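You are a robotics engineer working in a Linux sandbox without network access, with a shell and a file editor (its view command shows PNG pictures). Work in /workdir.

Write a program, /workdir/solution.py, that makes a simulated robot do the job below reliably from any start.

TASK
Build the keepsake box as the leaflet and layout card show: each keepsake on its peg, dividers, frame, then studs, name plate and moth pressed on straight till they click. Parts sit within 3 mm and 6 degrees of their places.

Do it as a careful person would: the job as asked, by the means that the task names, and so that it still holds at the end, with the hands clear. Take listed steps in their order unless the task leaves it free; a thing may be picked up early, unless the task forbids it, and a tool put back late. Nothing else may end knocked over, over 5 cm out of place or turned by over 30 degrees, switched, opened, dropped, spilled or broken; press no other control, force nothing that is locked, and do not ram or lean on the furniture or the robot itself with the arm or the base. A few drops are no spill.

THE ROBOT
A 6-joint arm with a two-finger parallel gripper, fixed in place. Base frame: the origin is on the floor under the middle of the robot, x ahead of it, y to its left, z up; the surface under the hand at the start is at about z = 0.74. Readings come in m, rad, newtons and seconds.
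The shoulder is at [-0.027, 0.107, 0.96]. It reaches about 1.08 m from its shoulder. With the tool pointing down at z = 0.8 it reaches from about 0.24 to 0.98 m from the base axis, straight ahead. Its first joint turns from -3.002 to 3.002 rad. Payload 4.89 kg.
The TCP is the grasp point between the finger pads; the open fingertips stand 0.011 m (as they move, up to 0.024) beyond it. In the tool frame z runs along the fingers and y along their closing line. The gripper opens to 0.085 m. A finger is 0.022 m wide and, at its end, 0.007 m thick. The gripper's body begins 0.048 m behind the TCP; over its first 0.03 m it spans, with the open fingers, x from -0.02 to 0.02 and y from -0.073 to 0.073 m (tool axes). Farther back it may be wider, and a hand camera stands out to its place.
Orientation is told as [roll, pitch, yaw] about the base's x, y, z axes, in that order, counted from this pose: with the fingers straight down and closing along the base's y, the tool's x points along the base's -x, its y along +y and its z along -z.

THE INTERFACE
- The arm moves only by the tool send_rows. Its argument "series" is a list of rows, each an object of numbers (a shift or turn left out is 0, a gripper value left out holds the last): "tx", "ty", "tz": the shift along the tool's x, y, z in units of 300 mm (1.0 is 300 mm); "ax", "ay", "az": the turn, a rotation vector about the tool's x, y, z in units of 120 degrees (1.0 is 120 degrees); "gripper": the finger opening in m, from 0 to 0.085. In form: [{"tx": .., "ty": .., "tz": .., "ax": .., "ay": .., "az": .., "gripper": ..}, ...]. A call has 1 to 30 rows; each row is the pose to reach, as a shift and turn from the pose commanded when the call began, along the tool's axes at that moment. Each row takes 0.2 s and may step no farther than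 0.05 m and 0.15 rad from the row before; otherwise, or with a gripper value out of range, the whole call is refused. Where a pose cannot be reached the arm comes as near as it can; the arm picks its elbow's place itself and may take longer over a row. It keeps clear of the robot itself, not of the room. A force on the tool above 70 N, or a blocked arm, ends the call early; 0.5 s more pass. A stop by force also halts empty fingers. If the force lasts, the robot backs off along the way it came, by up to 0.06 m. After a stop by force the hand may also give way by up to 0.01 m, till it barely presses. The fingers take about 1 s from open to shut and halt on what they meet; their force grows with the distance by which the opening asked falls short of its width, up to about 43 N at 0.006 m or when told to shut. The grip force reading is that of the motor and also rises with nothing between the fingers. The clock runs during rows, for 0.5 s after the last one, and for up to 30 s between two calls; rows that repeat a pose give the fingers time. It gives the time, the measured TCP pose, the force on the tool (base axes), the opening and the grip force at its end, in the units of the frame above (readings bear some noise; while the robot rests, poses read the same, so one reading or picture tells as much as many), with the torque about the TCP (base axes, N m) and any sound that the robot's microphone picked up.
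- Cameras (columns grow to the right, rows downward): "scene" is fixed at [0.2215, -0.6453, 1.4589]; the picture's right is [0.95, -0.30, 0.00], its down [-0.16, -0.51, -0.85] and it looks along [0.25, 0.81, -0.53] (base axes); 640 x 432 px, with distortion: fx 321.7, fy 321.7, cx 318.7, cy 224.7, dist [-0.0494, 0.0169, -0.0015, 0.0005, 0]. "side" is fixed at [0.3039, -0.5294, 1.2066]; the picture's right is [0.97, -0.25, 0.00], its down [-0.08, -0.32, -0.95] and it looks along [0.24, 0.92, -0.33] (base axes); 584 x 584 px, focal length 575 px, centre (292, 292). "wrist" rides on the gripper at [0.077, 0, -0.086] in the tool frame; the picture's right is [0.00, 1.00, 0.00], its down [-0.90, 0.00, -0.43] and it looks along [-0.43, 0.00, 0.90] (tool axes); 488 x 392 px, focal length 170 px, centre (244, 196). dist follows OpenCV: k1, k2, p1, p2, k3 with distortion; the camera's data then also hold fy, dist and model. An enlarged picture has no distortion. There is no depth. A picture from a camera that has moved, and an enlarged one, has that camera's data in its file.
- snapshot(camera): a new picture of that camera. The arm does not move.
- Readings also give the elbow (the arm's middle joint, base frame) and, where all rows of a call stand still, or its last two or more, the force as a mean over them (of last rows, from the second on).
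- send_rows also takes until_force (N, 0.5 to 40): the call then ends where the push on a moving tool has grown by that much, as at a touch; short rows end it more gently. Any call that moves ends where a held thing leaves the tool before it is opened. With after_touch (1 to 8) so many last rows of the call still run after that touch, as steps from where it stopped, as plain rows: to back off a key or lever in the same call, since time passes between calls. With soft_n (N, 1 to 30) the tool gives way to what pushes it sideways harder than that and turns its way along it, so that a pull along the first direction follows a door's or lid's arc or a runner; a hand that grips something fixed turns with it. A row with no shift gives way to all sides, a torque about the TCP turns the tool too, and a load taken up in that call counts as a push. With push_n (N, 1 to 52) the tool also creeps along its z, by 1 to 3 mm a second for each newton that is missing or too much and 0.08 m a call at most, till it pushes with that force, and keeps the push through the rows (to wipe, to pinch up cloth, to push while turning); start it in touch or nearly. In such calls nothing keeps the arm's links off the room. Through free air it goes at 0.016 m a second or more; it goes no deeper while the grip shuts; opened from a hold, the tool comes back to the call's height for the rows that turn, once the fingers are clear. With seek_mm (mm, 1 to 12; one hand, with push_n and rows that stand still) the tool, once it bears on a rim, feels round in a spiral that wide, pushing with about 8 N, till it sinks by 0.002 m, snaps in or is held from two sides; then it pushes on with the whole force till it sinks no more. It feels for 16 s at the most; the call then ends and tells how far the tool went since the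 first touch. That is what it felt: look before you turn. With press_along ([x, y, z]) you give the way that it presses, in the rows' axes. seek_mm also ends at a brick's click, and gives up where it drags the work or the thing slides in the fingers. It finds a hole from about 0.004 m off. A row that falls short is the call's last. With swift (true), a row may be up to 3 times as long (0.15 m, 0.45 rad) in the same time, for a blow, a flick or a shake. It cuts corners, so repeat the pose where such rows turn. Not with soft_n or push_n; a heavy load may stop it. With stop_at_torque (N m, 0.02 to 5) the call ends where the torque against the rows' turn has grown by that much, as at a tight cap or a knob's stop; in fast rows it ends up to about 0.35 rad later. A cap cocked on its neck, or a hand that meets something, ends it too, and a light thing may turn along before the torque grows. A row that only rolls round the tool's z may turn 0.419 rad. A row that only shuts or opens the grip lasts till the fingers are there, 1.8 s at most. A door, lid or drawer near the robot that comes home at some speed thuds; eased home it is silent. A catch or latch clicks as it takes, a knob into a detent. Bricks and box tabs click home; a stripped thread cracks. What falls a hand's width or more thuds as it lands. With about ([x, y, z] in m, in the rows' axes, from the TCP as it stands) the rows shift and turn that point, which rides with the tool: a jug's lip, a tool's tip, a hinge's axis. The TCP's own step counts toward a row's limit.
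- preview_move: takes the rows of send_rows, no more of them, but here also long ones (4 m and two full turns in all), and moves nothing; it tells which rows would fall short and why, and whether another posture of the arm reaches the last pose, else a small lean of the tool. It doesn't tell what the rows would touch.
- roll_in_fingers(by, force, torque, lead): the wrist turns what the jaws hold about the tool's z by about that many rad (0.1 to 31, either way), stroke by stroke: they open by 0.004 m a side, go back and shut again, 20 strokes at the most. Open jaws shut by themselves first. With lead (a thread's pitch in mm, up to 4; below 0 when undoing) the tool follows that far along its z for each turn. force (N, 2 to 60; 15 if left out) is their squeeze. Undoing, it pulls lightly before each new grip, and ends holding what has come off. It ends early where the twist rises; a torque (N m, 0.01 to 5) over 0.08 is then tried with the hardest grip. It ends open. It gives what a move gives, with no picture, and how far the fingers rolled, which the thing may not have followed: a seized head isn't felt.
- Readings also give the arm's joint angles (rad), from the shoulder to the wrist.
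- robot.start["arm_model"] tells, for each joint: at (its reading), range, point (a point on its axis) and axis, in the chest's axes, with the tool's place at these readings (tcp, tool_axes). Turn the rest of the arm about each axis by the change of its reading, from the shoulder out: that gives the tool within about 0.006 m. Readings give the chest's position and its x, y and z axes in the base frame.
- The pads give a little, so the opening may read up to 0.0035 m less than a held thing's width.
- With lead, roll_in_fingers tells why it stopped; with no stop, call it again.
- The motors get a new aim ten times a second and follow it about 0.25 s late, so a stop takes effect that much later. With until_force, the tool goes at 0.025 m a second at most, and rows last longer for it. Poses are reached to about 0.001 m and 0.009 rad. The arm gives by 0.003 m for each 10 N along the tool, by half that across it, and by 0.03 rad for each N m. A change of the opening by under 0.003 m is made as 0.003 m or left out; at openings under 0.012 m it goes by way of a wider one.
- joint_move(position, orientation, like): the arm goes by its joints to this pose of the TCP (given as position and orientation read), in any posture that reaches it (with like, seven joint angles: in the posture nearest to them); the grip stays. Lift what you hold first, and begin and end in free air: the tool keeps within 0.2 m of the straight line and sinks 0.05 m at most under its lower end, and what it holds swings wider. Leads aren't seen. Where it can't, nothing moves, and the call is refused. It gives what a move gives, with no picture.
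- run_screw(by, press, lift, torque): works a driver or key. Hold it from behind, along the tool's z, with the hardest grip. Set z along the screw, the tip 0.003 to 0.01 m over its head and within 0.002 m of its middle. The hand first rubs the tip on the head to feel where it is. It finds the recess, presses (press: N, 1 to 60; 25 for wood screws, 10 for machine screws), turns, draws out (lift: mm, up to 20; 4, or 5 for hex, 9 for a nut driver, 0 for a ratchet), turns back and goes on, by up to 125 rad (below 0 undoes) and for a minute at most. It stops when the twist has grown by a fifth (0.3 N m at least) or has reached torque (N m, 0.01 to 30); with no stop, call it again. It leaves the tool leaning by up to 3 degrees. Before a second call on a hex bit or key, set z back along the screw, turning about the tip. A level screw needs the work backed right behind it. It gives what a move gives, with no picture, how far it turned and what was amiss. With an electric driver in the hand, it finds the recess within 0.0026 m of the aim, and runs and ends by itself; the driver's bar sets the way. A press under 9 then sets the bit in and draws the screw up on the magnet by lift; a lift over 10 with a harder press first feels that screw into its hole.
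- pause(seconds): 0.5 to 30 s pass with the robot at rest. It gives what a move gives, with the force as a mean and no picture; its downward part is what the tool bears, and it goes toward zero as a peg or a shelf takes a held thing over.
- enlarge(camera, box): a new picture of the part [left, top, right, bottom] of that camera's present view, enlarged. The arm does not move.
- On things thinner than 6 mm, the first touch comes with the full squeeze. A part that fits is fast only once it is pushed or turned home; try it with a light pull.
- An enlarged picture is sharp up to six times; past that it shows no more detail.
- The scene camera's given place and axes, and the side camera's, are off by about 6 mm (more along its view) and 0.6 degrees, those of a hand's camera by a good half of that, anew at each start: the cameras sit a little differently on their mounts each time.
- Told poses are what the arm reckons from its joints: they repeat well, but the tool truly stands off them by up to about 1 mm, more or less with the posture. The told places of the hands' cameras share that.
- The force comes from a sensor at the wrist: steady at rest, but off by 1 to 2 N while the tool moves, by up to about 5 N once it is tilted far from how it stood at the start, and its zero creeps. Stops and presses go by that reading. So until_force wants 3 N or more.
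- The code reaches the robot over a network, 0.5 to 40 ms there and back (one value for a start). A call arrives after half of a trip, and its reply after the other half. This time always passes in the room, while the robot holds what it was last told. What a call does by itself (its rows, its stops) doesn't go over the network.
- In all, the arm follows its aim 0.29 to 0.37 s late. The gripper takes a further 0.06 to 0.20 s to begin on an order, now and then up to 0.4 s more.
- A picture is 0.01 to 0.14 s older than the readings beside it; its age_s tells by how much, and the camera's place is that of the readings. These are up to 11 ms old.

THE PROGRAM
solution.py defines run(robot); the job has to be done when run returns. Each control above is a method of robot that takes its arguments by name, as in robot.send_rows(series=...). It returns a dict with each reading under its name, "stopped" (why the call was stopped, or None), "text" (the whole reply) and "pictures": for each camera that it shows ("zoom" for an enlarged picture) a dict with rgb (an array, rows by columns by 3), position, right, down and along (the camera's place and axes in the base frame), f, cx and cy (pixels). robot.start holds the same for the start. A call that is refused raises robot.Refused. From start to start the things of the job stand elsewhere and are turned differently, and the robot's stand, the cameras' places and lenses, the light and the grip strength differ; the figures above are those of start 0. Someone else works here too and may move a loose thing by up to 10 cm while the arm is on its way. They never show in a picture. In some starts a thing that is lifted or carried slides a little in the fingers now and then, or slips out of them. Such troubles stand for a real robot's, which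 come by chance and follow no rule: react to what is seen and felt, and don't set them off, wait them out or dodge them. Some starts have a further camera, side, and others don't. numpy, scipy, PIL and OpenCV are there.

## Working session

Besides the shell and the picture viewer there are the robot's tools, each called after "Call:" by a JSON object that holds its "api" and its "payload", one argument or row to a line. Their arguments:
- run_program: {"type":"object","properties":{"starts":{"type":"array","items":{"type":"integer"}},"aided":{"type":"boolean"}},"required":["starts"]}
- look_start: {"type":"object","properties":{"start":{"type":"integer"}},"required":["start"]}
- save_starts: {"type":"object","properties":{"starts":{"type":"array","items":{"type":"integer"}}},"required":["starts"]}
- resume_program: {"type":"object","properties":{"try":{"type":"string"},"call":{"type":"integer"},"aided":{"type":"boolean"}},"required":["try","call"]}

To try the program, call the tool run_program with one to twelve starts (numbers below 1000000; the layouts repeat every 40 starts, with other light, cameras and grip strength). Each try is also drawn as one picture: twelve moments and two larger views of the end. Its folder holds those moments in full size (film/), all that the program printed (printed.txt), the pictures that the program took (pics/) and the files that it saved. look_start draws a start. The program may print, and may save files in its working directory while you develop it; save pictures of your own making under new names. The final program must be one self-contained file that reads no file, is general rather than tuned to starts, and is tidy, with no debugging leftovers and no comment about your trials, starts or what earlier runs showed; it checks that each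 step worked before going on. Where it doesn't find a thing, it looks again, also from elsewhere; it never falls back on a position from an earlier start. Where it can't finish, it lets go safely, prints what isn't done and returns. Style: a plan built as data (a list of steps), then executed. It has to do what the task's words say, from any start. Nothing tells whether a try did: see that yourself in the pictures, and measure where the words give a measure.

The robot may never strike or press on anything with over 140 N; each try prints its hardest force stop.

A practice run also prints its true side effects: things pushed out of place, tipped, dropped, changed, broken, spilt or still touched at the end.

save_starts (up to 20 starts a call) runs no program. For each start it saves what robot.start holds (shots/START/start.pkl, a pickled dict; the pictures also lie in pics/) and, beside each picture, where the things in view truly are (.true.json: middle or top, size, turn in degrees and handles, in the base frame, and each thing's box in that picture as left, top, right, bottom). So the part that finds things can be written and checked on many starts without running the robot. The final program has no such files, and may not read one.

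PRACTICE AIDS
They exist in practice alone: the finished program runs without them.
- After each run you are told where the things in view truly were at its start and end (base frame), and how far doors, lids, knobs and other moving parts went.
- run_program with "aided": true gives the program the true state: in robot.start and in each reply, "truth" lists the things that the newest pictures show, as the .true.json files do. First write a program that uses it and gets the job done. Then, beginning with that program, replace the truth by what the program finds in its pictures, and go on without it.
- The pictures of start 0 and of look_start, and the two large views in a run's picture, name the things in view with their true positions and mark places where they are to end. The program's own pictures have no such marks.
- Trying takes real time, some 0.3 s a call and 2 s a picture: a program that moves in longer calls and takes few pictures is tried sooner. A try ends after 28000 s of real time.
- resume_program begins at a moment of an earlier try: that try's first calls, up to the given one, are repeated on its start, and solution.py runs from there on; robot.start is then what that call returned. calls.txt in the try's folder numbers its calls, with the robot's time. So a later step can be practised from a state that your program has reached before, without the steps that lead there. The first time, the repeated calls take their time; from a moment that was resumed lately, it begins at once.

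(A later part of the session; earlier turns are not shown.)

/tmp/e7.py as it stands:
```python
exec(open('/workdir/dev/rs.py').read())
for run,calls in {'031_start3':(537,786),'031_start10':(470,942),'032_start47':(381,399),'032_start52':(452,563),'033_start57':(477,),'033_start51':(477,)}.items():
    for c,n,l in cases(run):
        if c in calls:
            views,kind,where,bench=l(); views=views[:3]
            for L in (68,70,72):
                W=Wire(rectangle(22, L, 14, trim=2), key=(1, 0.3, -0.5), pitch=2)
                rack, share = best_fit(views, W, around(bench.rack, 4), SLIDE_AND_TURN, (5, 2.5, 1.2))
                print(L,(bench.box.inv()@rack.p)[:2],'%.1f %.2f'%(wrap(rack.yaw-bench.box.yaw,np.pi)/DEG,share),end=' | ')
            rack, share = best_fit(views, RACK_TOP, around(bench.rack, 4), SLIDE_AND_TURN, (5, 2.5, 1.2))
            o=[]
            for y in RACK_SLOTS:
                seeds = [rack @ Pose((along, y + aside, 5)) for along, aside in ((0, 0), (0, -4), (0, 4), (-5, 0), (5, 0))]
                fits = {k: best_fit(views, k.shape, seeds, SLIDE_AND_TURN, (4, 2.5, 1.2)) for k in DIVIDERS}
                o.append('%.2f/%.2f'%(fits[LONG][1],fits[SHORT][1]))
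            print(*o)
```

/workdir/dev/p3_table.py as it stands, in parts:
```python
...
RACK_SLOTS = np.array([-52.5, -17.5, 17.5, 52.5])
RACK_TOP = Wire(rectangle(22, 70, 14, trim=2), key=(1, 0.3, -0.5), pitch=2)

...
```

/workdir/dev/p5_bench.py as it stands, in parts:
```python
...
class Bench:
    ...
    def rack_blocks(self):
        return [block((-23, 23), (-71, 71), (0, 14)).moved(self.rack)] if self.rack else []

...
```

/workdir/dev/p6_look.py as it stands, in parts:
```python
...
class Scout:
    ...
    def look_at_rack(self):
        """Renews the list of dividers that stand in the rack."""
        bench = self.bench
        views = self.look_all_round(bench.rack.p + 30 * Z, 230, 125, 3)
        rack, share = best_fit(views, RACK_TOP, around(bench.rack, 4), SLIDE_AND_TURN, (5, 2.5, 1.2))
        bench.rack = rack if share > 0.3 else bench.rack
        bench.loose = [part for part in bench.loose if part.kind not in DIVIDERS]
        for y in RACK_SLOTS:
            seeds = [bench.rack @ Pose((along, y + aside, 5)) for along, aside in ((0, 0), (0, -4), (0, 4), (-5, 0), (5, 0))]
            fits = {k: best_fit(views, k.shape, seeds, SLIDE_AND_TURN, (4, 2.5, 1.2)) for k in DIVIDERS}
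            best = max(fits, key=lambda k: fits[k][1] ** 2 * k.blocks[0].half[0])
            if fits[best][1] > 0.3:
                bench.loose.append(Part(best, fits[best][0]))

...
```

```bash
cd /workdir && cat dev/p8_build.py; cat dev/shim.py; cat dev/sm.sh; cat dev/rs.py
```

```text
# ---------------------------------------------------------------- building

TRIES = 14


class Builder(Handler):
    """Carries out the steps of the plan."""

    clicks_before = 0

    def do(self, step):
        """Tries the step till it has worked."""
        self.record_box()
        self.astray, self.missed, self.clicks_before, trouble = None, [], self.hand.clicks, None
        for _ in range(TRIES):
            try:
                if trouble:
                    self.free_hand()
                    trouble = None
                part = self.attempt(step)
                if part:
                    return self.bench.built.append(part)
            except Trouble as new:
                trouble = new
                print("%s: %s" % (step.kind.name, trouble))
        raise Stuck(str(trouble or "it could not be set upright"))

    def attempt(self, step):
        """One try at the step. Gives the part once it is fitted; None if it could only be moved."""
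        seat = self.bench.box @ step.seat
        seats = step.kind.poses_like(seat)
        part = self.find(step.kind)
        self.astray = part.middle
        if part.sits_at(seat):
            self.bench.loose.remove(part)
            part.pose = flat((*part.pose.p[:2], seat.p[2]), part.pose.yaw)
        else:
            grip, seat = self.choose_grip(part, self.grips_for(part), seats)
            if grip is None:
                return self.shove(part)
            self.pick(part, grip)
            if grip.topples and abs(self.hand.gap - grip.width) < 1.5:
                self.topple()
                seat = self.regrip(seats)
            if seat is None:
                return self.set_aside()
            part = step.place(self, seat)
        if step.press:
            self.press_home(part)
        return part

    def free_hand(self):
        """After a trouble: lifts the hand clear and puts down what it still holds."""
        hand, bench = self.hand, self.bench
        if self.held and not hand.holding:
            self.astray, self.held = self.carried().middle, None
        bench.loose = [part for part in bench.loose
                       if self.astray is None or apart(part.middle, self.astray) > 5 or self.held]
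        hand.ease()
        hand.move(within_reach(hand.aim.at_height(max(hand.aim.p[2] + 20, bench.z + 120))), step=15)
        if self.held:
            self.set_aside() if self.held.kind in SMALL_KINDS or self.grip.down is not None else self.put_back()

    def give_up(self):
        """Lets go of whatever is held as safely as it can, and takes the hand away."""
        hand = self.hand
        for way in (self.free_hand, self.lower_and_open):
            with suppress(Trouble, hand.robot.Refused):
                if self.bench:
                    way()
        with suppress(Trouble, hand.robot.Refused):
            hand.move(within_reach(hand.aim.at_height(max(hand.aim.p[2], TABLE + 250))))

    def lower_and_open(self):
        if self.held:
            self.hand.feel(self.hand.aim.at_height(self.bench.z), 4)
            self.let_go()

    def check_hold(self):
        """Measures how far the held part has slid down in the fingers."""
        part = self.carried()
        view = self.eye.close(np.r_[part.corners(6), part.corners(6) - 12 * Z])
        seeds = [part.pose + -slid * Z for slid in range(0, 17, 2)]
        pose, share = best_fit([view], part.kind.shape, seeds, FREE[[2]], (1.0, 0.7))
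        slid = part.pose.p[2] - pose.p[2]
        if abs(slid) > 1.5:
            self.held.pose = self.hand.pose.inv() @ pose
        if slid > 6:
            raise Trouble("it slid in the fingers")

    def aim_at_tip(self, seat, shape, height):
        """Brings the held part over a peg or pin, as the camera sees that. Gives the seat as measured."""
        tool = (seat + (height + 24) * Z) @ self.held.pose.inv()
        travel = self.travel_round if self.held.kind in CAPS else self.travel
        travel(tool + tool.R @ (4 - self.held.corners()[:, 0].max(), 0, 0))
        self.check_hold()
        tip = seat + height * Z
        view = self.eye.near(tip.p, 14)
        view.cover(self.carried().corners())
        found, share = best_fit([view], shape, around(tip, 1.5), SLIDE, (1.5, 0.8, 0.5))
        if share > 0.4 and apart(found.p, tip.p) < 3.5:
            seat += found.p - tip.p
        self.hand.settle((seat + (height + 10) * Z) @ self.held.pose.inv())
        return seat

    def lower(self, seat, force):
        """Lowers the held part toward the seat till it bears on something. Gives its height over the seat."""
        self.hand.feel((seat + -4 * Z) @ self.held.pose.inv(), force)
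        return self.carried().pose.p[2] - seat.p[2]

    def thread_on(self, seat, shape, height):
        """Puts the hole of the held part on a peg or pin, feeling for it if need be. Gives the seat as measured."""
        seat = self.aim_at_tip(seat, shape, height)
        if self.lower(seat, 5) > height - 3:
            self.hand.seek()
            pose = self.carried().pose
            if pose.p[2] - seat.p[2] > height - 3:
                raise Trouble("it does not go on")
            self.held.pose = self.hand.pose.inv() @ Pose((*seat.p[:2], pose.p[2]), pose.R)
        return seat

    def confirm(self, kind, seat):
        """Looks whether a part of this kind sits at the seat, and gives it."""
        pose, share = self.measure(Part(kind, seat))
        if share < 0.3 or apart(pose.p, seat.p) > 2.5 or abs(wrap(pose.yaw - seat.yaw)) > 5 * DEG:
            raise Trouble("it is not seen in its place")
        return Part(kind, pose)

    def set_on_peg(self, seat):
        kind = self.held.kind
        seat = self.thread_on(seat, PEG, PEG_TOP - FLOOR)
        if self.carried().pose.p[2] - seat.p[2] > 1.5:
            self.lower(seat, 12)
        self.let_go()
        return self.confirm(kind, seat)

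    def rest_on_rim(self, seat):
        """Levels the held divider on the rim beside its grooves, and measures it and the box
        there. Gives the seat as measured."""
        hand, bench, held = self.hand, self.bench, self.held
        rest = seat @ Pose((0, 9, RIM - FLOOR))
        self.travel((rest + 18 * Z) @ held.pose.inv())
        if self.lower(rest + -3 * Z, 8) < -2:
            raise Trouble("it does not span the box")
        pose = self.carried().pose
        part = Part(held.kind, flat((*pose.p[:2], rest.p[2]), pose.yaw))
        view = self.eye.close(bench.box @ BOX_CORNERS)
        view.cover(part.corners(1.5))
        box, share = fit([view], BOX_RIM, bench.box, STAY_LEVEL, (3, 1.5, 1.0))
        if share > 0.5:
            box = box.at_height(bench.z)
            seat, bench.box = box @ bench.box.inv() @ seat, box
        along = part.pose.R[:, 0] * np.sign(part.pose.R[:, 0] @ hand.pose.R[:, 0])
        end = part.pose.p + held.kind.blocks[0].half[0] * along
        view = self.eye.close(end + np.array(list(product((-9, 9), (-9, 9), (0, 31)))))
        outline = Body(held.kind.shape.pieces, pitch=0.3)
        pose, share = fit([view], outline, part.pose, SLIDE, (3, 1.5, 0.7))
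        held.pose = hand.pose.inv() @ (pose if share > 0.5 else part.pose)
        return seat

    def slide_into_grooves(self, seat):
        hand, held = self.hand, self.held
        for along, across in ((0, 0), (0, 0), (0.7, 0), (-0.7, 0), (0, 0.6), (0, -0.6)):
            seat = self.rest_on_rim(seat)
            target = seat @ Pose((along, across, 0))
            hand.move(hand.aim + 5 * Z)
            hand.settle((target + (RIM - FLOOR + 4) * Z) @ held.pose.inv())
            if self.lower(target, 8) < 2:
                self.let_go()
                return Part(held.kind, seat)
            hand.move((target + (RIM + 22) * Z) @ held.pose.inv(), step=10)
        raise Trouble("it does not go into its grooves")

    def lay_on_pins(self, seat):
        hand, held = self.hand, self.held
        for _ in range(3):
            self.travel((seat + (PIN_TOP - RIM + 14) * Z) @ held.pose.inv())
            part = self.carried()
            pose, share = fit([self.eye.close(part.corners(10))], FRAME.shape, part.pose, FREE, (6, 3, 1.5, 0.8))
            if share > 0.4:
                held.pose = hand.pose.inv() @ pose
            hand.settle((seat + (PIN_TOP - RIM + 6) * Z) @ held.pose.inv())
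            if self.lower(seat, 10) < 5:
                self.let_go()
                return self.confirm(FRAME, seat)
        raise Trouble("it does not go down over the pins")

    def set_on_pin(self, seat):
        kind = self.held.kind
        seat = self.thread_on(seat, PIN, PIN_TOP - FRAME_TOP)
        self.let_go()
        return self.confirm(kind, seat)

    def press_home(self, part):
        """Presses a cap that sits on its pin straight down with the shut fingertips, till it clicks."""
        hand = self.hand
        top = Pose(part.pose.p + (part.kind.height + tip_length(0)) * Z, tool_axes(hand.aim.yaw + np.pi))
        for _ in range(3):
            if hand.clicks == self.clicks_before:
                self.travel(top + 30 * Z)
                hand.grip(0)
                hand.move(top + 12 * Z)
                hand.feel(top + -3 * Z, 4)
                while hand.clicks == self.clicks_before and hand.force[2] < 52 and hand.aim.p[2] > top.p[2] - 36:
                    hand.move(hand.aim + -4 * Z)
                hand.move(top + 25 * Z, step=10)
        if hand.clicks == self.clicks_before:
            raise Trouble("it does not click")


@dataclass
class Step:
    """Take a part of this kind and place it at this seat, which is given in the box's axes."""
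    kind: Kind
    seat: Pose
    place: callable
    press: bool = False


CARD = {51: (REEL, THIMBLE, BEAD), 0: (PAWN, FLOWER, BELL), -51: (ACORN, PULL, BOBBIN)}
PLAN = [
    *(Step(kind, flat((x, y, FLOOR)), Builder.set_on_peg) for y, row in CARD.items() for x, kind in zip((-64, 0, 64), row)),
    *(Step(LONG, flat((0, y, FLOOR)), Builder.slide_into_grooves) for y in (25.5, -25.5)),
    *(Step(SHORT, flat((x, 0, FLOOR), np.pi / 2), Builder.slide_into_grooves) for x in (-32, 32)),
    Step(FRAME, flat((0, 0, RIM)), Builder.lay_on_pins),
    *(Step(STUD, flat((x, y, FRAME_TOP)), Builder.set_on_pin, press=True) for y in (80, -80) for x in (-100, 100)),
    Step(PLATE, flat((0, -80, FRAME_TOP)), Builder.set_on_pin, press=True),
    Step(MOTH, flat((0, 80, FRAME_TOP)), Builder.set_on_pin, press=True),
]


def run(robot):
    builder, left = Builder(robot), list(PLAN)
    try:
        builder.get_bearings()
        builder.survey()
        while left:
            builder.do(left[0])
            left.pop(0)
        builder.record_box()
        print("The keepsake box is built.")
    except (Stuck, Trouble, robot.Refused) as reason:
        builder.give_up()
        print("Stopped, as %s. Not done: %s." % (reason, ", ".join(step.kind.name for step in left) or "the last look"))




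# ======== dev shim
import pickle as _pk, sys as _sys, time as _time, functools as _ft
_VIEWS=[]; _TAG=['']; _CALLS=[0]; _T=[0.0]; _STEP=['']
np.set_printoptions(precision=2,suppress=True,linewidth=170)
def _log(*a):
    with open('log.txt','a') as f: print('[%d|%.0f]'%(_CALLS[0],_T[0]),*a,file=f)
def _dump(name,d):
    with open(name,'ab') as f: _pk.dump(d,f)
def _caller():
    f=_sys._getframe(2); out=[]
    while f and len(out)<2:
        if f.f_code.co_name not in ('close','near','wide','w','best_fit','<genexpr>','<dictcomp>','<listcomp>','_fit','_best','fine_fit'): out.append(f.f_code.co_name)
        f=f.f_back
    return '<'.join(out)
_vi=View.__init__
def _init(self,picture,hand,eye):
    _vi(self,picture,hand,eye); self.n=len(_VIEWS)
    _dump('views.pkl',dict(tag=_TAG[0] or _STEP[0]+' '+_caller(),pic={k:(cv2.imencode('.png',v)[1] if k=='rgb' else v) for k,v in picture.items()},p=hand.pose.p,R=hand.pose.R,gap=hand.gap,ep=eye.error.p,eR=eye.error.R))
    _VIEWS.append(1)
View.__init__=_init
def _name(shape):
    for k,v in globals().items():
        if v is shape or (isinstance(v,Kind) and v.shape is shape):
            if not k.startswith('_'): return k
_f0,_b0,_in=fit,best_fit,[0]
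def _note(views,shape,seed,r):
    d=views[0].tool.R.T@(r[0].p-seed.p)
    _log('   fit v%d %s %s share %.2f d(tool) %s dyaw %.2f'%(views[0].n,_caller(),_name(shape),r[1],d,wrap(r[0].yaw-seed.yaw)/DEG),'up %.1f'%(np.arccos(np.clip(r[0].R[2,2],-1,1))/DEG) if r[0].R[2,2]<0.99999 else '')
    _dump('fits.pkl',dict(v=views[0].n,shape=_name(shape),p=r[0].p,R=r[0].R,sp=seed.p,sR=seed.R,share=r[1],who=_caller()))
def _fit(views,shape,pose,*a,**k):
    r=_f0(views,shape,pose,*a,**k)
    if not _in[0]: _note(views,shape,pose,r)
    return r
def _best(views,shape,poses,*a,**k):
    _in[0]+=1
    try: r=_b0(views,shape,poses,*a,**k)
    finally: _in[0]-=1
    _note(views,shape,poses[0],r); return r
fit,best_fit=_fit,_best
class _Robot:
    def __init__(s,r): s.r=r; s.start=r.start; s.Refused=r.Refused
    def __getattr__(s,n):
        def w(**k):
            o=getattr(s.r,n)(**k); _CALLS[0]+=1; _T[0]=o.get('time_s',_T[0])
            if 'short' in o['text']: _log('   TEXT',o['text'][:400])
            if n=='send_rows' and (o['stopped'] or 'heard' in o['text'] or 'until_force' in k or abs(o['ft_force'][2])>3):
                _log('   rows',len(k['series']),{a:b for a,b in k.items() if a!='series'},'z %.1f'%(o['position'][2]*1000),'gap %.1f'%(o['finger_gap']*1000),'F',np.array(o['ft_force']),(o['stopped'] or '').replace('stopped in ','')[:32],o['text'][o['text'].find('heard'):][:40].split('\n')[0] if 'heard' in o['text'] else '')
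            return o
        return w
def _wrap(cls,name,before=None,after=None):
    if not hasattr(cls,name): return
    f=getattr(cls,name)
    @_ft.wraps(f)
    def w(self,*a,**k):
        if before: before(self,*a,**k)
        try: r=f(self,*a,**k)
        except Trouble as e:
            if not hasattr(e,'told'): e.told=1; _log('!! TROUBLE in',name,e)
            raise
        if after: after(self,r,*a,**k)
        return r
    setattr(cls,name,w)
import io as _io, os as _os
class _P(_pk.Pickler):
    def persistent_id(s,o):
        if isinstance(o,_Robot): return ('robot',)
        if isinstance(o,Kind): return ('kind',_name(o.shape))
        if isinstance(o,View): return ('view',getattr(o,'src',None),o.n)
        if isinstance(o,type) and globals().get(o.__name__) is o and o.__module__==Pose.__module__: return ('cls',o.__name__)
def _state(s,why):
    try:
        f=_io.BytesIO(); _P(f).dump(s); _dump('state.pkl',dict(call=_CALLS[0],why=why,step=_NSTEP[0],data=f.getvalue()))
    except Exception as e: _log('no state',repr(e))
def _each(name):
    with open(name,'rb') as f:
        while True:
            try: yield _pk.load(f)
            except EOFError: return
def _restore(run,call,robot=None):
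    d=[q for q in _each('/workdir/runs/%s/state.pkl'%run) if q['call']==call][0]; made=[]; cache={}
    class U(_pk.Unpickler):
        def persistent_load(s,i):
            if i[0]=='robot': return robot
            if i[0] in('kind','cls'): return globals()[i[1]]
            src=i[1] or run
            if src not in cache: cache[src]=list(_each('/workdir/runs/%s/views.pkl'%src))
            q=cache[src][i[2]]; v=View.__new__(View); h=type('H',(),dict(pose=Pose(q['p'],q['R']),gap=q['gap'])); e=type('E',(),dict(error=Pose(q['ep'],q['eR'])))
            _vi(v,dict(q['pic'],rgb=cv2.imdecode(q['pic']['rgb'],1)),h,e); v.src,v.n=src,i[2]; return v
    _CALLS[0]=call
    return U(_io.BytesIO(d['data'])).load(),d
_NSTEP=[-1]
def _b_do(s,step):
    _NSTEP[0]=[i for i,q in enumerate(PLAN) if q is step][0]
    _STEP[0]=step.kind.name.split()[0]; _log('== STEP',_NSTEP[0],step.kind.name,'real %.0f'%(_time.time()-_t0)); _state(s,'do')
def _pp(b,part): return '%s tilt %.0f pit %.0f yaw %.0f'%(np.round(b.box.inv()@part.middle),part.pose.tilt/DEG,np.arcsin(part.pose.R[2,0])/DEG,wrap(part.pose.yaw-b.box.yaw)/DEG)
def _located(name):
    f=globals()[name]
    def w(views,kind,where,bench):
        _in[0]+=1; t=_time.time()
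        try: r=f(views,kind,where,bench)
        finally: _in[0]-=1
        _log('  ',name,'v%d-%d'%(views[0].n,views[-1].n),_pp(bench,r[0]),'score %.2f'%r[1],'cpu %.0f'%(_time.time()-t))
        for v in views: _dump('fits.pkl',dict(v=v.n,shape=_name(kind.shape),p=r[0].pose.p,R=r[0].pose.R,share=r[1],who=name))
        try:
            g=_io.BytesIO(); _P(g).dump((views,kind,where,bench)); _dump('cases.pkl',dict(call=_CALLS[0],name=name,data=g.getvalue()))
        except Exception as e: _log('no case',repr(e))
        return r
    globals()[name]=w
_t0=_time.time()
if 'Builder' in globals():
    _located('locate_small'); _located('locate_big')
    _wrap(Builder,'do',_b_do,lambda s,r,st:_log('   ->',(s.bench.box.inv()@s.bench.built[-1].pose).p))
    _wrap(Builder,'get_bearings',after=lambda s,r:(_pk.dump(dict(p=s.bench.box.p,R=s.bench.box.R,ep=s.eye.error.p,eR=s.eye.error.R,tone=s.bench.table_tone),open('box2.pkl','wb')),_log('box',s.bench.box.p,s.bench.box.yaw/DEG,s.eye.error.p,_os.getcwd(),_os.path.isdir('/workdir/runs'))))
    _wrap(Builder,'survey',after=lambda s,r:_log('survey',len(s.bench.blobs),'blobs',len(s.bench.boards)//2,'boards',s.bench.rack is not None,[p.kind.name for p in s.bench.loose]))
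    _wrap(Builder,'find',after=lambda s,r,*a:_log('  found',_pp(s.bench,r)))
    _wrap(Builder,'choose_grip',after=lambda s,r,part,*a:_log('  NO GRIP -> RESCUE by shove') if r[0] is None else _log('  grip cost %.1f'%r[0].cost,r[0].pose.p,'w %.1f'%r[0].width,'lean %.0f'%(np.arccos(np.clip(-r[0].tool(part.pose).R[2,2],-1,1))/DEG),'rock %.0f'%(r[0].rock/DEG),'play %.0f'%r[0].play,'seat',r[1] is not None,'' if r[0].down is None else 'RESCUE then %.0f -> tilt %.0f'%(np.arccos(np.clip(-r[0].down[2,2],-1,1))/DEG,Pose(R=r[0].down@r[0].pose.R.T).tilt/DEG)))
    _wrap(Builder,'pick',after=lambda s,r,*a:_log('  held gap %.1f'%s.hand.gap,s.held.pose.p,'nominal',s.grip.pose.inv().p))
    _wrap(Builder,'lower',after=lambda s,r,*a:_log('  lower -> %.1f'%r))
    _wrap(Builder,'free_hand',before=lambda s:(_log('   free_hand'),_state(s,'free_hand')))
    _wrap(Builder,'examine_small',before=lambda s,k,l,c:_log('   lead',s.bench.box.inv()@l))
    _wrap(Hand,'seek',before=lambda s:_log('   SEEK'))
    for _n in ('set_aside','put_back','look_round','topple','regrip','search_everywhere','shove'): _wrap(Builder,_n,before=lambda s,*a,_n=_n,**k:_log('  ',_n))
    for _n in ('rest_on_rim','slide_into_grooves','lay_on_pins','press_home','check_hold','thread_on','confirm','travel','let_go'): _wrap(Builder,_n)
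    _run=run
    def run(robot):
        _run(_Robot(robot)); _log('END real %.0f'%(_time.time()-_t0))
#!/bin/bash
# sm.sh run [start]: what happened, in short
for f in /workdir/runs/$1_start${2:-*}; do echo "#### $(basename $f)"; grep "STEP\|TROUBLE\|FORCED\|locate_\|RESCUE\|SKIP\|END\|SEEK\|survey \|topple\|everywhere\|no state\|no case" $f/log.txt | grep -v "fit v" | sed -e 's/; the commanded pose.*//' -e 's/stopped in //' -e 's/  */ /g' -e 's/|[0-9]*\]/]/' -e 's/grip cost \([0-9.]*\) \[[^]]*\]/grip \1/' -e 's/ rock 0//' -e 's/ seat False//' -e 's/ real [0-9]*//' -e 's/\.\([0-9]\)[0-9]* /.\1 /g' | cut -c1-120; done
# helpers to restore a saved state offline
exec(open('/workdir/dev/v.py').read().split("if __name__")[0])
_s=open('/workdir/dev/shim.py').read()
import pickle as _pk, io as _io
_CALLS=[0]; _vi=View.__init__
exec(_s[_s.index('def _each'):_s.index('_NSTEP=')])
def cases(run):
    cache={}
    class U(_pk.Unpickler):
        def persistent_load(s,i):
            if i[0]=='robot': return None
            if i[0] in('kind','cls'): return globals()[i[1]]
            src=i[1] or run
            if src not in cache: cache[src]=list(_each('/workdir/runs/%s/views.pkl'%src))
            q=cache[src][i[2]]; v=View.__new__(View); h=type('H',(),dict(pose=Pose(q['p'],q['R']),gap=q['gap'])); e=type('E',(),dict(error=Pose(q['ep'],q['eR'])))
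            _vi(v,dict(q['pic'],rgb=cv2.imdecode(q['pic']['rgb'],1)),h,e); v.src,v.n,v.tag=src,i[2],q['tag']; return v
    for d in _each('/workdir/runs/%s/cases.pkl'%run):
        yield d['call'],d['name'],(lambda d=d:U(_io.BytesIO(d['data'])).load())
```

```bash
cd /workdir && sed -i 's/RACK_TOP = Wire(rectangle(22, 70, 14/RACK_TOP = Wire(rectangle(22, 66, 14/' dev/p3_table.py && sed -i 's/block((-23, 23), (-71, 71), (0, 14))/block((-23, 23), (-68, 68), (0, 14))/' dev/p5_bench.py && bash dev/build.sh shim.py && sed -i 's/for L in (68,70,72)/for L in (64,66,68)/' /tmp/e7.py && time python3 /tmp/e7.py; cat dev/build.sh; head -30 dev/v.py
```

```text
64 [261.87 121.36] 0.0 0.65 | 66 [261.88 119.01] 0.0 0.69 | 68 [261.88 120.83] 0.0 0.65 | 0.04/0.04 0.03/0.04 0.47/0.63 0.04/0.05
64 [261.5  120.96] 0.1 0.54 | 66 [261.52 118.49] 0.1 0.65 | 68 [261.53 120.3 ] 0.0 0.58 | 0.03/0.05 0.04/0.04 0.02/0.04 0.03/0.04
64 [262.83 121.18] -0.1 0.53 | 66 [262.84 118.75] -0.1 0.60 | 68 [262.83 120.61] -0.1 0.62 | 0.35/0.50 0.02/0.03 0.38/0.46 0.55/0.48
64 [262.77 117.09] 0.0 0.51 | 66 [262.84 119.02] 0.1 0.51 | 68 [262.75 121.03] 0.0 0.49 | 0.03/0.04 0.03/0.04 0.32/0.44 0.02/0.03
64 [261.77 121.59] 0.0 0.41 | 66 [261.75 119.49] 0.0 0.46 | 68 [261.77 120.87] -0.0 0.42 | 0.31/0.39 0.14/0.16 0.24/0.31 0.37/0.32
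64 [261.52 121.87] 0.1 0.47 | 66 [261.51 119.49] 0.1 0.52 | 68 [261.52 120.93] 0.0 0.46 | 0.30/0.41 0.06/0.06 0.18/0.23 0.41/0.35
64 [261.42 116.97] 0.0 0.53 | 66 [261.43 119.31] 0.1 0.60 | 68 [261.42 117.52] 0.1 0.55 | 0.04/0.04 0.07/0.09 0.48/0.60 0.05/0.07
64 [261.44 117.16] 0.0 0.60 | 66 [261.43 119.37] 0.1 0.68 | 68 [261.41 117.72] 0.1 0.60 | 0.07/0.09 0.03/0.04 0.04/0.05 0.02/0.05
64 [262.3  122.22] -0.1 0.59 | 66 [262.32 120.07] -0.0 0.59 | 68 [262.31 121.32] -0.0 0.56 | 0.27/0.34 0.06/0.08 0.08/0.08 0.05/0.05
64 [263.06 121.89] 0.0 0.53 | 66 [263.07 119.73] 0.0 0.62 | 68 [263.07 121.41] 0.0 0.51 | 0.05/0.06 0.07/0.08 0.40/0.50 0.04/0.06
#!/bin/bash
# build.sh [extra files]: concatenates the parts (and extras) into solution.py
cd /workdir/dev; cat p[0-9]_*.py "$@" > ../solution.py; python3 -m py_compile ../solution.py
# v.py cols scale run:start:view[,view] ...   shows views with their logged fits
exec(open('/workdir/dev/lib.py').read())
def fits(f):
    out=[]
    with open(f+'/fits.pkl','rb') as h:
        while True:
            try: out.append(pickle.load(h))
            except EOFError: return out
def shp(n):
    s=globals()[n]; return s.shape if isinstance(s,Kind) else s
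if __name__=='__main__':
    ims=[]
    for a in sys.argv[3:]:
        r,s,ids=a.split(':'); raw=ids.endswith('r'); ids=[int(i) for i in ids.strip('r').split(',')]; f=glob.glob(f'/workdir/runs/{r}_start{s}*')[0] if not os.path.isdir(f'/workdir/runs/{r}_start{s}') else f'/workdir/runs/{r}_start{s}'; F=fits(f)
        for v in load(f,ids):
            im=bgr(v,mask=False); G=[q for q in F if q['v']==v.n]
            if G and ('recognise' in G[0]['who']): G=[max(G,key=lambda q:q['share'])]
            if not raw:
                for q in G:
                    if 'rack' in q['who'] and q['share']<0.4: continue
                    try:
                        for u in v.project(Pose(q['p'],q['R'])@shp(q['shape']).outline(v,Pose(q['p'],q['R']))[0]): cv2.circle(im,tuple(np.round(u*8).astype(int)),4,(0,255,0),-1,cv2.LINE_AA,3)
                    except Exception as e: pass
            ims.append(im)
    show(ims,int(sys.argv[1]),float(sys.argv[2]))
real	0m9.572s
user	0m8.436s
sys	0m0.782s
```

```bash
cd /workdir && sed -i 's/if fits\[best\]\[1\] > 0.3:/if fits[best][1] > 0.25:/' dev/p6_look.py && bash dev/build.sh shim.py
```

```text
(no output)
```

Call:
{"api": "run_program", "payload": {
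  "starts": [53,54,55,56,57,59]
}}

```text
start 53: the program ran to its end; ended at 1007 s after 699 calls; force stops 0; side effects: none; picture: runs/034_start53/film.png
truly, at the start (base frame, m): long divider middle [0.841, 0.258, 0.76], turned -45.0 degrees; short divider middle [0.816, 0.233, 0.76], turned -45.0 degrees; long divider middle [0.89, 0.308, 0.76], turned -45.0 degrees; short divider middle [0.865, 0.283, 0.76], turned -45.0 degrees; red thread reel middle [0.669, 0.486, 0.754], turned 21.0 degrees; silver thimble middle [0.649, 0.101, 0.752], turned 137.0 degrees; blue melon bead middle [0.84, 0.13, 0.75], turned -139.0 degrees; chess pawn middle [0.627, 0.141, 0.755], turned 116.0 degrees; clay flower middle [0.761, -0.013, 0.751], turned -16.0 degrees; brass bell middle [0.714, 0.453, 0.754], turned 164.0 degrees; wooden acorn middle [0.46, 0.264, 0.754], turned -101.0 degrees; china drawer pull middle [0.396, 0.367, 0.752], turned -12.0 degrees; green thread bobbin middle [0.909, 0.349, 0.75], turned 153.0 degrees; face frame middle [0.403, 0.558, 0.746], turned -44.0 degrees; corner stud middle [0.216, 0.65, 0.745], turned -174.0 degrees; corner stud middle [0.586, 0.729, 0.745], turned -49.0 degrees
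truly, at the end (base frame, m): long divider middle [0.601, 0.39, 0.761], turned -45.0 degrees; short divider middle [0.56, 0.395, 0.761], turned 45.0 degrees; long divider middle [0.565, 0.354, 0.761], turned 135.0 degrees; short divider middle [0.606, 0.349, 0.761], turned 45.0 degrees; red thread reel middle [0.574, 0.454, 0.76], turned 39.0 degrees; silver thimble middle [0.619, 0.408, 0.757], turned -168.0 degrees; blue melon bead middle [0.664, 0.363, 0.756], turned -86.0 degrees; chess pawn middle [0.539, 0.417, 0.76], turned 155.0 degrees; clay flower middle [0.583, 0.372, 0.757], turned 29.0 degrees; brass bell middle [0.629, 0.327, 0.76], turned 120.0 degrees; wooden acorn middle [0.502, 0.381, 0.759], turned -73.0 degrees; china drawer pull middle [0.547, 0.336, 0.758], turned -13.0 degrees; green thread bobbin middle [0.592, 0.291, 0.756], turned 146.0 degrees; face frame middle [0.584, 0.372, 0.784], turned 135.0 degrees; corner stud middle [0.597, 0.245, 0.796], turned 139.0 degrees; corner stud middle [0.456, 0.386, 0.796], turned -81.0 degrees
The keepsake box is built.

start 54: the program ran to its end; ended at 1001 s after 705 calls; force stops 0; side effects: none; picture: runs/034_start54/film.png
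truly, at the start (base frame, m): long divider middle [0.841, 0.187, 0.76], turned -45.0 degrees; short divider middle [0.816, 0.163, 0.76], turned -45.0 degrees; long divider middle [0.89, 0.237, 0.76], turned -45.0 degrees; short divider middle [0.865, 0.212, 0.76], turned -45.0 degrees; red thread reel middle [0.473, 0.225, 0.754], turned -164.0 degrees; silver thimble middle [0.826, 0.088, 0.752], turned 96.0 degrees; blue melon bead middle [0.901, 0.055, 0.75], turned -40.0 degrees; chess pawn middle [0.739, -0.062, 0.755], turned 13.0 degrees; clay flower middle [0.752, 0.162, 0.751], turned 122.0 degrees; brass bell middle [0.742, 0.344, 0.754], turned -51.0 degrees; wooden acorn middle [0.574, 0.117, 0.754], turned -39.0 degrees; china drawer pull middle [0.695, -0.017, 0.752], turned -139.0 degrees; green thread bobbin middle [0.701, 0.194, 0.75], turned -74.0 degrees; face frame middle [0.344, 0.46, 0.746], turned -37.0 degrees; corner stud middle [0.462, 0.529, 0.745], turned -57.0 degrees; corner stud middle [0.544, 0.501, 0.745], turned 85.0 degrees
truly, at the end (base frame, m): long divider middle [0.602, 0.319, 0.761], turned -45.0 degrees; short divider middle [0.561, 0.323, 0.761], turned 45.0 degrees; long divider middle [0.566, 0.283, 0.761], turned -45.0 degrees; short divider middle [0.606, 0.279, 0.761], turned 45.0 degrees; red thread reel middle [0.574, 0.382, 0.76], turned -147.0 degrees; silver thimble middle [0.62, 0.337, 0.757], turned 133.0 degrees; blue melon bead middle [0.665, 0.291, 0.756], turned 4.0 degrees; chess pawn middle [0.538, 0.346, 0.76], turned 77.0 degrees; clay flower middle [0.584, 0.301, 0.757], turned 135.0 degrees; brass bell middle [0.629, 0.256, 0.76], turned -82.0 degrees; wooden acorn middle [0.502, 0.31, 0.759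], turned -10.0 degrees; china drawer pull middle [0.547, 0.265, 0.758], turned -91.0 degrees; green thread bobbin middle [0.593, 0.219, 0.756], turned -29.0 degrees; face frame middle [0.584, 0.301, 0.784], turned -45.0 degrees; corner stud middle [0.598, 0.174, 0.796], turned -101.0 degrees; corner stud middle [0.711, 0.287, 0.796], turned 59.0 degrees
bell: a move was stopped: the part slipped out
bell: a move was stopped: stopped in row 3: the held thing left the tool; the commanded pose is now the measured one
long divider: a move was stopped: the part slipped out
The keepsake box is built.

start 55: the program ran to its end; ended at 1054 s after 728 calls; force stops 0; side effects: none; picture: runs/034_start55/film.png
truly, at the start (base frame, m): long divider middle [0.735, 0.364, 0.76], turned -45.0 degrees; short divider middle [0.71, 0.339, 0.76], turned -45.0 degrees; long divider middle [0.784, 0.414, 0.76], turned -45.0 degrees; short divider middle [0.759, 0.389, 0.76], turned -45.0 degrees; red thread reel middle [0.356, 0.411, 0.754], turned 49.0 degrees; silver thimble middle [0.628, 0.301, 0.752], turned 104.0 degrees; blue melon bead middle [0.533, 0.615, 0.75], turned 0.0 degrees; chess pawn middle [0.687, 0.28, 0.755], turned -49.0 degrees; clay flower middle [0.528, 0.235, 0.751], turned 120.0 degrees; brass bell middle [0.709, 0.196, 0.754], turned -68.0 degrees; wooden acorn middle [0.672, 0.091, 0.754], turned 74.0 degrees; china drawer pull middle [0.872, 0.463, 0.752], turned 76.0 degrees; green thread bobbin middle [0.572, 0.207, 0.75], turned 174.0 degrees; face frame middle [0.186, 0.722, 0.746], turned 55.0 degrees; corner stud middle [0.48, 0.668, 0.745], turned 50.0 degrees; corner stud middle [0.326, 0.826, 0.745], turned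 -149.0 degrees
truly, at the end (base frame, m): long divider middle [0.495, 0.496, 0.761], turned 135.0 degrees; short divider middle [0.454, 0.501, 0.761], turned 45.0 degrees; long divider middle [0.459, 0.461, 0.761], turned 135.0 degrees; short divider middle [0.5, 0.456, 0.761], turned 45.0 degrees; red thread reel middle [0.468, 0.559, 0.76], turned 55.0 degrees; silver thimble middle [0.514, 0.514, 0.757], turned 121.0 degrees; blue melon bead middle [0.559, 0.469, 0.756], turned 2.0 degrees; chess pawn middle [0.432, 0.524, 0.76], turned -13.0 degrees; clay flower middle [0.477, 0.479, 0.757], turned 135.0 degrees; brass bell middle [0.523, 0.433, 0.76], turned -93.0 degrees; wooden acorn middle [0.396, 0.487, 0.759], turned 123.0 degrees; china drawer pull middle [0.441, 0.442, 0.758], turned 79.0 degrees; green thread bobbin middle [0.486, 0.397, 0.756], turned -164.0 degrees; face frame middle [0.478, 0.478, 0.784], turned -45.0 degrees; corner stud middle [0.35, 0.492, 0.796], turned 52.0 degrees; corner stud middle [0.492, 0.351, 0.796], turned 177.0 degrees
The keepsake box is built.

start 56: the program ran to its end; ended at 1343 s after 916 calls; force stops 0; side effects: none; picture: runs/034_start56/film.png
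truly, at the start (base frame, m): long divider middle [0.911, 0.258, 0.76], turned -45.0 degrees; short divider middle [0.887, 0.233, 0.76], turned -45.0 degrees; long divider middle [0.961, 0.308, 0.76], turned -45.0 degrees; short divider middle [0.936, 0.283, 0.76], turned -45.0 degrees; red thread reel middle [0.69, 0.163, 0.754], turned -92.0 degrees; silver thimble middle [0.853, 0.421, 0.752], turned -137.0 degrees; blue melon bead middle [0.768, 0.074, 0.75], turned 136.0 degrees; chess pawn middle [0.849, 0.084, 0.755], turned 129.0 degrees; clay flower middle [0.865, 0.15, 0.751], turned 161.0 degrees; brass bell middle [0.6, 0.206, 0.754], turned 171.0 degrees; wooden acorn middle [0.706, 0.102, 0.754], turned -75.0 degrees; china drawer pull middle [0.813, 0.396, 0.752], turned 150.0 degrees; green thread bobbin middle [0.967, 0.14, 0.75], turned 85.0 degrees; face frame middle [0.448, 0.53, 0.746], turned -151.0 degrees; corner stud middle [0.491, 0.765, 0.745], turned -110.0 degrees; corner stud middle [0.632, 0.572, 0.745], turned 149.0 degrees
truly, at the end (base frame, m): long divider middle [0.673, 0.389, 0.761], turned -45.0 degrees; short divider middle [0.632, 0.394, 0.761], turned 45.0 degrees; long divider middle [0.637, 0.353, 0.761], turned -45.0 degrees; short divider middle [0.678, 0.348, 0.761], turned 45.0 degrees; red thread reel middle [0.646, 0.453, 0.76], turned -47.0 degrees; silver thimble middle [0.691, 0.407, 0.757], turned -133.0 degrees; blue melon bead middle [0.737, 0.362, 0.756], turned -178.0 degrees; chess pawn middle [0.61, 0.416, 0.76], turned 173.0 degrees; clay flower middle [0.655, 0.371, 0.757], turned 179.0 degrees; brass bell middle [0.7, 0.326, 0.76], turned 150.0 degrees; wooden acorn middle [0.573, 0.38, 0.759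], turned -34.0 degrees; china drawer pull middle [0.619, 0.335, 0.758], turned 158.0 degrees; green thread bobbin middle [0.664, 0.29, 0.756], turned 100.0 degrees; face frame middle [0.655, 0.371, 0.784], turned 135.0 degrees; corner stud middle [0.782, 0.357, 0.796], turned -148.0 degrees; corner stud middle [0.669, 0.244, 0.796], turned 121.0 degrees
long divider: it does not span the box
long divider: a move was stopped: the part slipped out
long divider: it does not span the box
short divider: a move was stopped: the part slipped out
short divider: a move was stopped: stopped in row 1: the held thing left the tool; the commanded pose is now the measured one
stud: it is not seen in its place
name plate: a move was stopped: the part slipped out
The keepsake box is built.

start 57: the program ran to its end; ended at 979 s after 720 calls; force stops 0; side effects: none; picture: runs/034_start57/film.png
truly, at the start (base frame, m): long divider middle [0.805, 0.364, 0.76], turned -45.0 degrees; short divider middle [0.781, 0.339, 0.76], turned -45.0 degrees; long divider middle [0.855, 0.414, 0.76], turned -45.0 degrees; short divider middle [0.83, 0.389, 0.76], turned -45.0 degrees; red thread reel middle [0.56, 0.285, 0.754], turned 39.0 degrees; silver thimble middle [0.84, 0.187, 0.752], turned 93.0 degrees; blue melon bead middle [0.627, 0.31, 0.75], turned -142.0 degrees; chess pawn middle [0.723, 0.299, 0.755], turned -4.0 degrees; clay flower middle [0.966, 0.338, 0.751], turned 39.0 degrees; brass bell middle [0.74, 0.24, 0.754], turned -114.0 degrees; wooden acorn middle [0.661, 0.54, 0.754], turned -166.0 degrees; china drawer pull middle [0.633, 0.212, 0.752], turned -126.0 degrees; green thread bobbin middle [0.641, 0.363, 0.75], turned 45.0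 degrees; face frame middle [0.273, 0.739, 0.746], turned 158.0 degrees; corner stud middle [0.514, 0.701, 0.745], turned 26.0 degrees; corner stud middle [0.431, 0.658, 0.745], turned 85.0 degrees
truly, at the end (base frame, m): long divider middle [0.567, 0.495, 0.761], turned -45.0 degrees; short divider middle [0.526, 0.499, 0.761], turned 45.0 degrees; long divider middle [0.531, 0.459, 0.761], turned 135.0 degrees; short divider middle [0.571, 0.454, 0.761], turned 45.0 degrees; red thread reel middle [0.54, 0.558, 0.76], turned 71.0 degrees; silver thimble middle [0.585, 0.513, 0.757], turned 122.0 degrees; blue melon bead middle [0.63, 0.468, 0.756], turned -119.0 degrees; chess pawn middle [0.503, 0.522, 0.76], turned 25.0 degrees; clay flower middle [0.549, 0.477, 0.757], turned 60.0 degrees; brass bell middle [0.594, 0.432, 0.76], turned -135.0 degrees; wooden acorn middle [0.467, 0.486, 0.759], turned -161.0 degrees; china drawer pull middle [0.512, 0.441, 0.758], turned -107.0 degrees; green thread bobbin middle [0.558, 0.395, 0.756], turned 118.0 degrees; face frame middle [0.549, 0.477, 0.784], turned 135.0 degrees; corner stud middle [0.676, 0.463, 0.796], turned 13.0 degrees; corner stud middle [0.534, 0.604, 0.796], turned 80.0 degrees
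The keepsake box is built.

start 59: the program ran to its end; ended at 1038 s after 723 calls; force stops 0; side effects: none; picture: runs/034_start59/film.png
truly, at the start (base frame, m): long divider middle [0.77, 0.4, 0.76], turned -45.0 degrees; short divider middle [0.745, 0.375, 0.76], turned -45.0 degrees; long divider middle [0.82, 0.449, 0.76], turned -45.0 degrees; short divider middle [0.795, 0.424, 0.76], turned -45.0 degrees; red thread reel middle [0.701, 0.24, 0.754], turned -114.0 degrees; silver thimble middle [0.882, 0.305, 0.752], turned -6.0 degrees; blue melon bead middle [0.934, 0.337, 0.75], turned 95.0 degrees; chess pawn middle [0.68, 0.589, 0.755], turned -124.0 degrees; clay flower middle [0.687, 0.3, 0.751], turned -109.0 degrees; brass bell middle [0.74, 0.207, 0.754], turned -108.0 degrees; wooden acorn middle [0.504, 0.334, 0.754], turned 28.0 degrees; china drawer pull middle [0.617, 0.656, 0.752], turned 151.0 degrees; green thread bobbin middle [0.611, 0.339, 0.75], turned -179.0 degrees; face frame middle [0.245, 0.713, 0.746], turned 135.0 degrees; corner stud middle [0.403, 0.916, 0.745], turned -135.0 degrees; corner stud middle [0.465, 0.36, 0.745], turned 94.0 degrees
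truly, at the end (base frame, m): long divider middle [0.531, 0.531, 0.761], turned -45.0 degrees; short divider middle [0.49, 0.536, 0.761], turned 45.0 degrees; long divider middle [0.494, 0.495, 0.761], turned -45.0 degrees; short divider middle [0.536, 0.491, 0.761], turned 44.0 degrees; red thread reel middle [0.504, 0.595, 0.76], turned -70.0 degrees; silver thimble middle [0.549, 0.549, 0.757], turned 29.0 degrees; blue melon bead middle [0.594, 0.503, 0.756], turned 134.0 degrees; chess pawn middle [0.468, 0.559, 0.76], turned -104.0 degrees; clay flower middle [0.513, 0.513, 0.757], turned -90.0 degrees; brass bell middle [0.558, 0.468, 0.76], turned -127.0 degrees; wooden acorn middle [0.432, 0.523, 0.759], turned 64.0 degrees; china drawer pull middle [0.477, 0.478, 0.758], turned -178.0 degrees; green thread bobbin middle [0.521, 0.432, 0.756], turned -164.0 degrees; face frame middle [0.513, 0.512, 0.784], turned -45.0 degrees; corner stud middle [0.499, 0.64, 0.796], turned -142.0 degrees; corner stud middle [0.527, 0.386, 0.796], turned 93.0 degrees
The keepsake box is built.
```

```bash
cd /workdir && bash dev/sm.sh 034 56 | grep -v "^\[[0-9]*\] == STEP [0-8] " | head -70; bash dev/sm.sh 034 54 | grep -v STEP | head -30; for s in 53 55 57 59; do bash dev/sm.sh 034 $s | grep -v STEP | head; done; ls runs/034_start56 runs/034_start56/film
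```

```text
#### 034_start56
[50] survey 17 blobs 2 boards True ['frame', 'long divider', 'long divider', 'short divider', 'long divider']
[293] locate_small v113-116 [406. -87. 11.] tilt 180 pit 0 yaw 85 score 0.9 cpu 4
[317] == STEP 9 long divider
[348] == STEP 10 long divider
[381] !! TROUBLE in rest_on_rim it does not span the box
[400] locate_big v142-145 [257. 67. 20.] tilt 0 pit 0 yaw 1 score 0.4 cpu 3
[412] !! TROUBLE in pick a move was stopped: the part slipped out
[422] locate_big v149-152 [283. 67. 20.] tilt 0 pit 0 yaw 1 score 0.4 cpu 3
[447] !! TROUBLE in rest_on_rim it does not span the box
[465] locate_big v158-161 [281. 69. 20.] tilt 0 pit 0 yaw -0 score 0.3 cpu 3
[474] locate_big v162-165 [-37. 212. 68.] tilt 7 pit -6 yaw 5 score -0.8 cpu 3
[505] == STEP 11 short divider
[524] !! TROUBLE in pick a move was stopped: the part slipped out
[525] !! TROUBLE in free_hand a move was stopped: row 1: the held thing left the tool
[535] locate_big v182-185 [262. 68. 20.] tilt 1 pit 0 yaw 0 score 0.7 cpu 3
[559] == STEP 12 short divider
[589] == STEP 13 frame
[612] == STEP 14 stud
[647] == STEP 15 stud
[672] SEEK
[676] !! TROUBLE in confirm it is not seen in its place
[695] locate_small v229-232 [101. 81. 57.] tilt 1 pit 0 yaw 44 score 0.8 cpu 4
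[706] == STEP 16 stud
[741] == STEP 17 stud
[776] == STEP 18 name plate
[792] !! TROUBLE in travel a move was stopped: the part slipped out
[811] locate_small v262-265 [-155. 188. 6.] tilt 176 pit -0 yaw -154 score 0.7 cpu 6
[815] grip 21.1 w 19.2 lean 48 play 12 RESCUE then 60 -> tilt 72
[845] locate_small v273-276 [-195. 128. 5.] tilt 1 pit 0 yaw 179 score 1.0 cpu 6
[880] == STEP 19 moth
[916] END
#### 034_start54
[50] survey 15 blobs 2 boards True ['frame', 'short divider', 'long divider', 'short divider', 'long divider']
[208] !! TROUBLE in pick a move was stopped: the part slipped out
[209] !! TROUBLE in free_hand a move was stopped: row 3: the held thing left the tool
[374] !! TROUBLE in pick a move was stopped: the part slipped out
[384] locate_big v145-148 [239. 67. 21.] tilt 0 pit -0 yaw -0 score 0.2 cpu 3
[393] locate_big v149-152 [ 27. 211. 39.] tilt 46 pit 4 yaw -5 score -0.3 cpu 3
[705] END
#### 034_start53
[50] survey 17 blobs 2 boards True ['frame', 'short divider', 'long divider', 'short divider', 'long divider']
[120] SEEK
[318] locate_small v121-124 [116. 153. 10.] tilt 178 pit 1 yaw 64 score 0.7 cpu 3
[699] END
#### 034_start55
[56] survey 15 blobs 2 boards True ['frame', 'short divider', 'long divider', 'short divider', 'long divider']
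[208] SEEK
[276] locate_small v105-108 [117. 177. 12.] tilt 0 pit -0 yaw 65 score 0.9 cpu 3
[519] locate_small v177-180 [-388. 10. 5.] tilt 4 pit 3 yaw 66 score 0.7 cpu 2
[577] SEEK
[715] SEEK
[728] END
#### 034_start57
[51] survey 16 blobs 2 boards True ['frame', 'short divider', 'long divider', 'short divider', 'long divider']
[162] SEEK
[202] locate_small v79-82 [381. 32. 12.] tilt 1 pit -0 yaw 45 score 0.7 cpu 3
[588] locate_small v197-200 [-243. 106. 5.] tilt 0 pit -0 yaw 46 score 0.7 cpu 2
[720] END
#### 034_start59
[55] survey 16 blobs 2 boards True ['frame', 'short divider', 'long divider', 'short divider', 'long divider']
[153] locate_small v66-69 [404. 58. 10.] tilt 179 pit -1 yaw 85 score 0.8 cpu 3
[520] locate_small v184-187 [-195. 81. 5.] tilt 3 pit 1 yaw 45 score 0.6 cpu 3
[717] SEEK
[723] END
runs/034_start56:
box2.pkl
calls.txt
cases.pkl
film
film.png
fits.pkl
log.txt
pics
printed.txt
solution.py
state.pkl
views.pkl

runs/034_start56/film:
00_0s.png
01_40s.png
02_92s.png
03_135s.png
04_216s.png
05_305s.png
06_477s.png
07_654s.png
08_808s.png
09_945s.png
10_1165s.png
11_1343s.png
```

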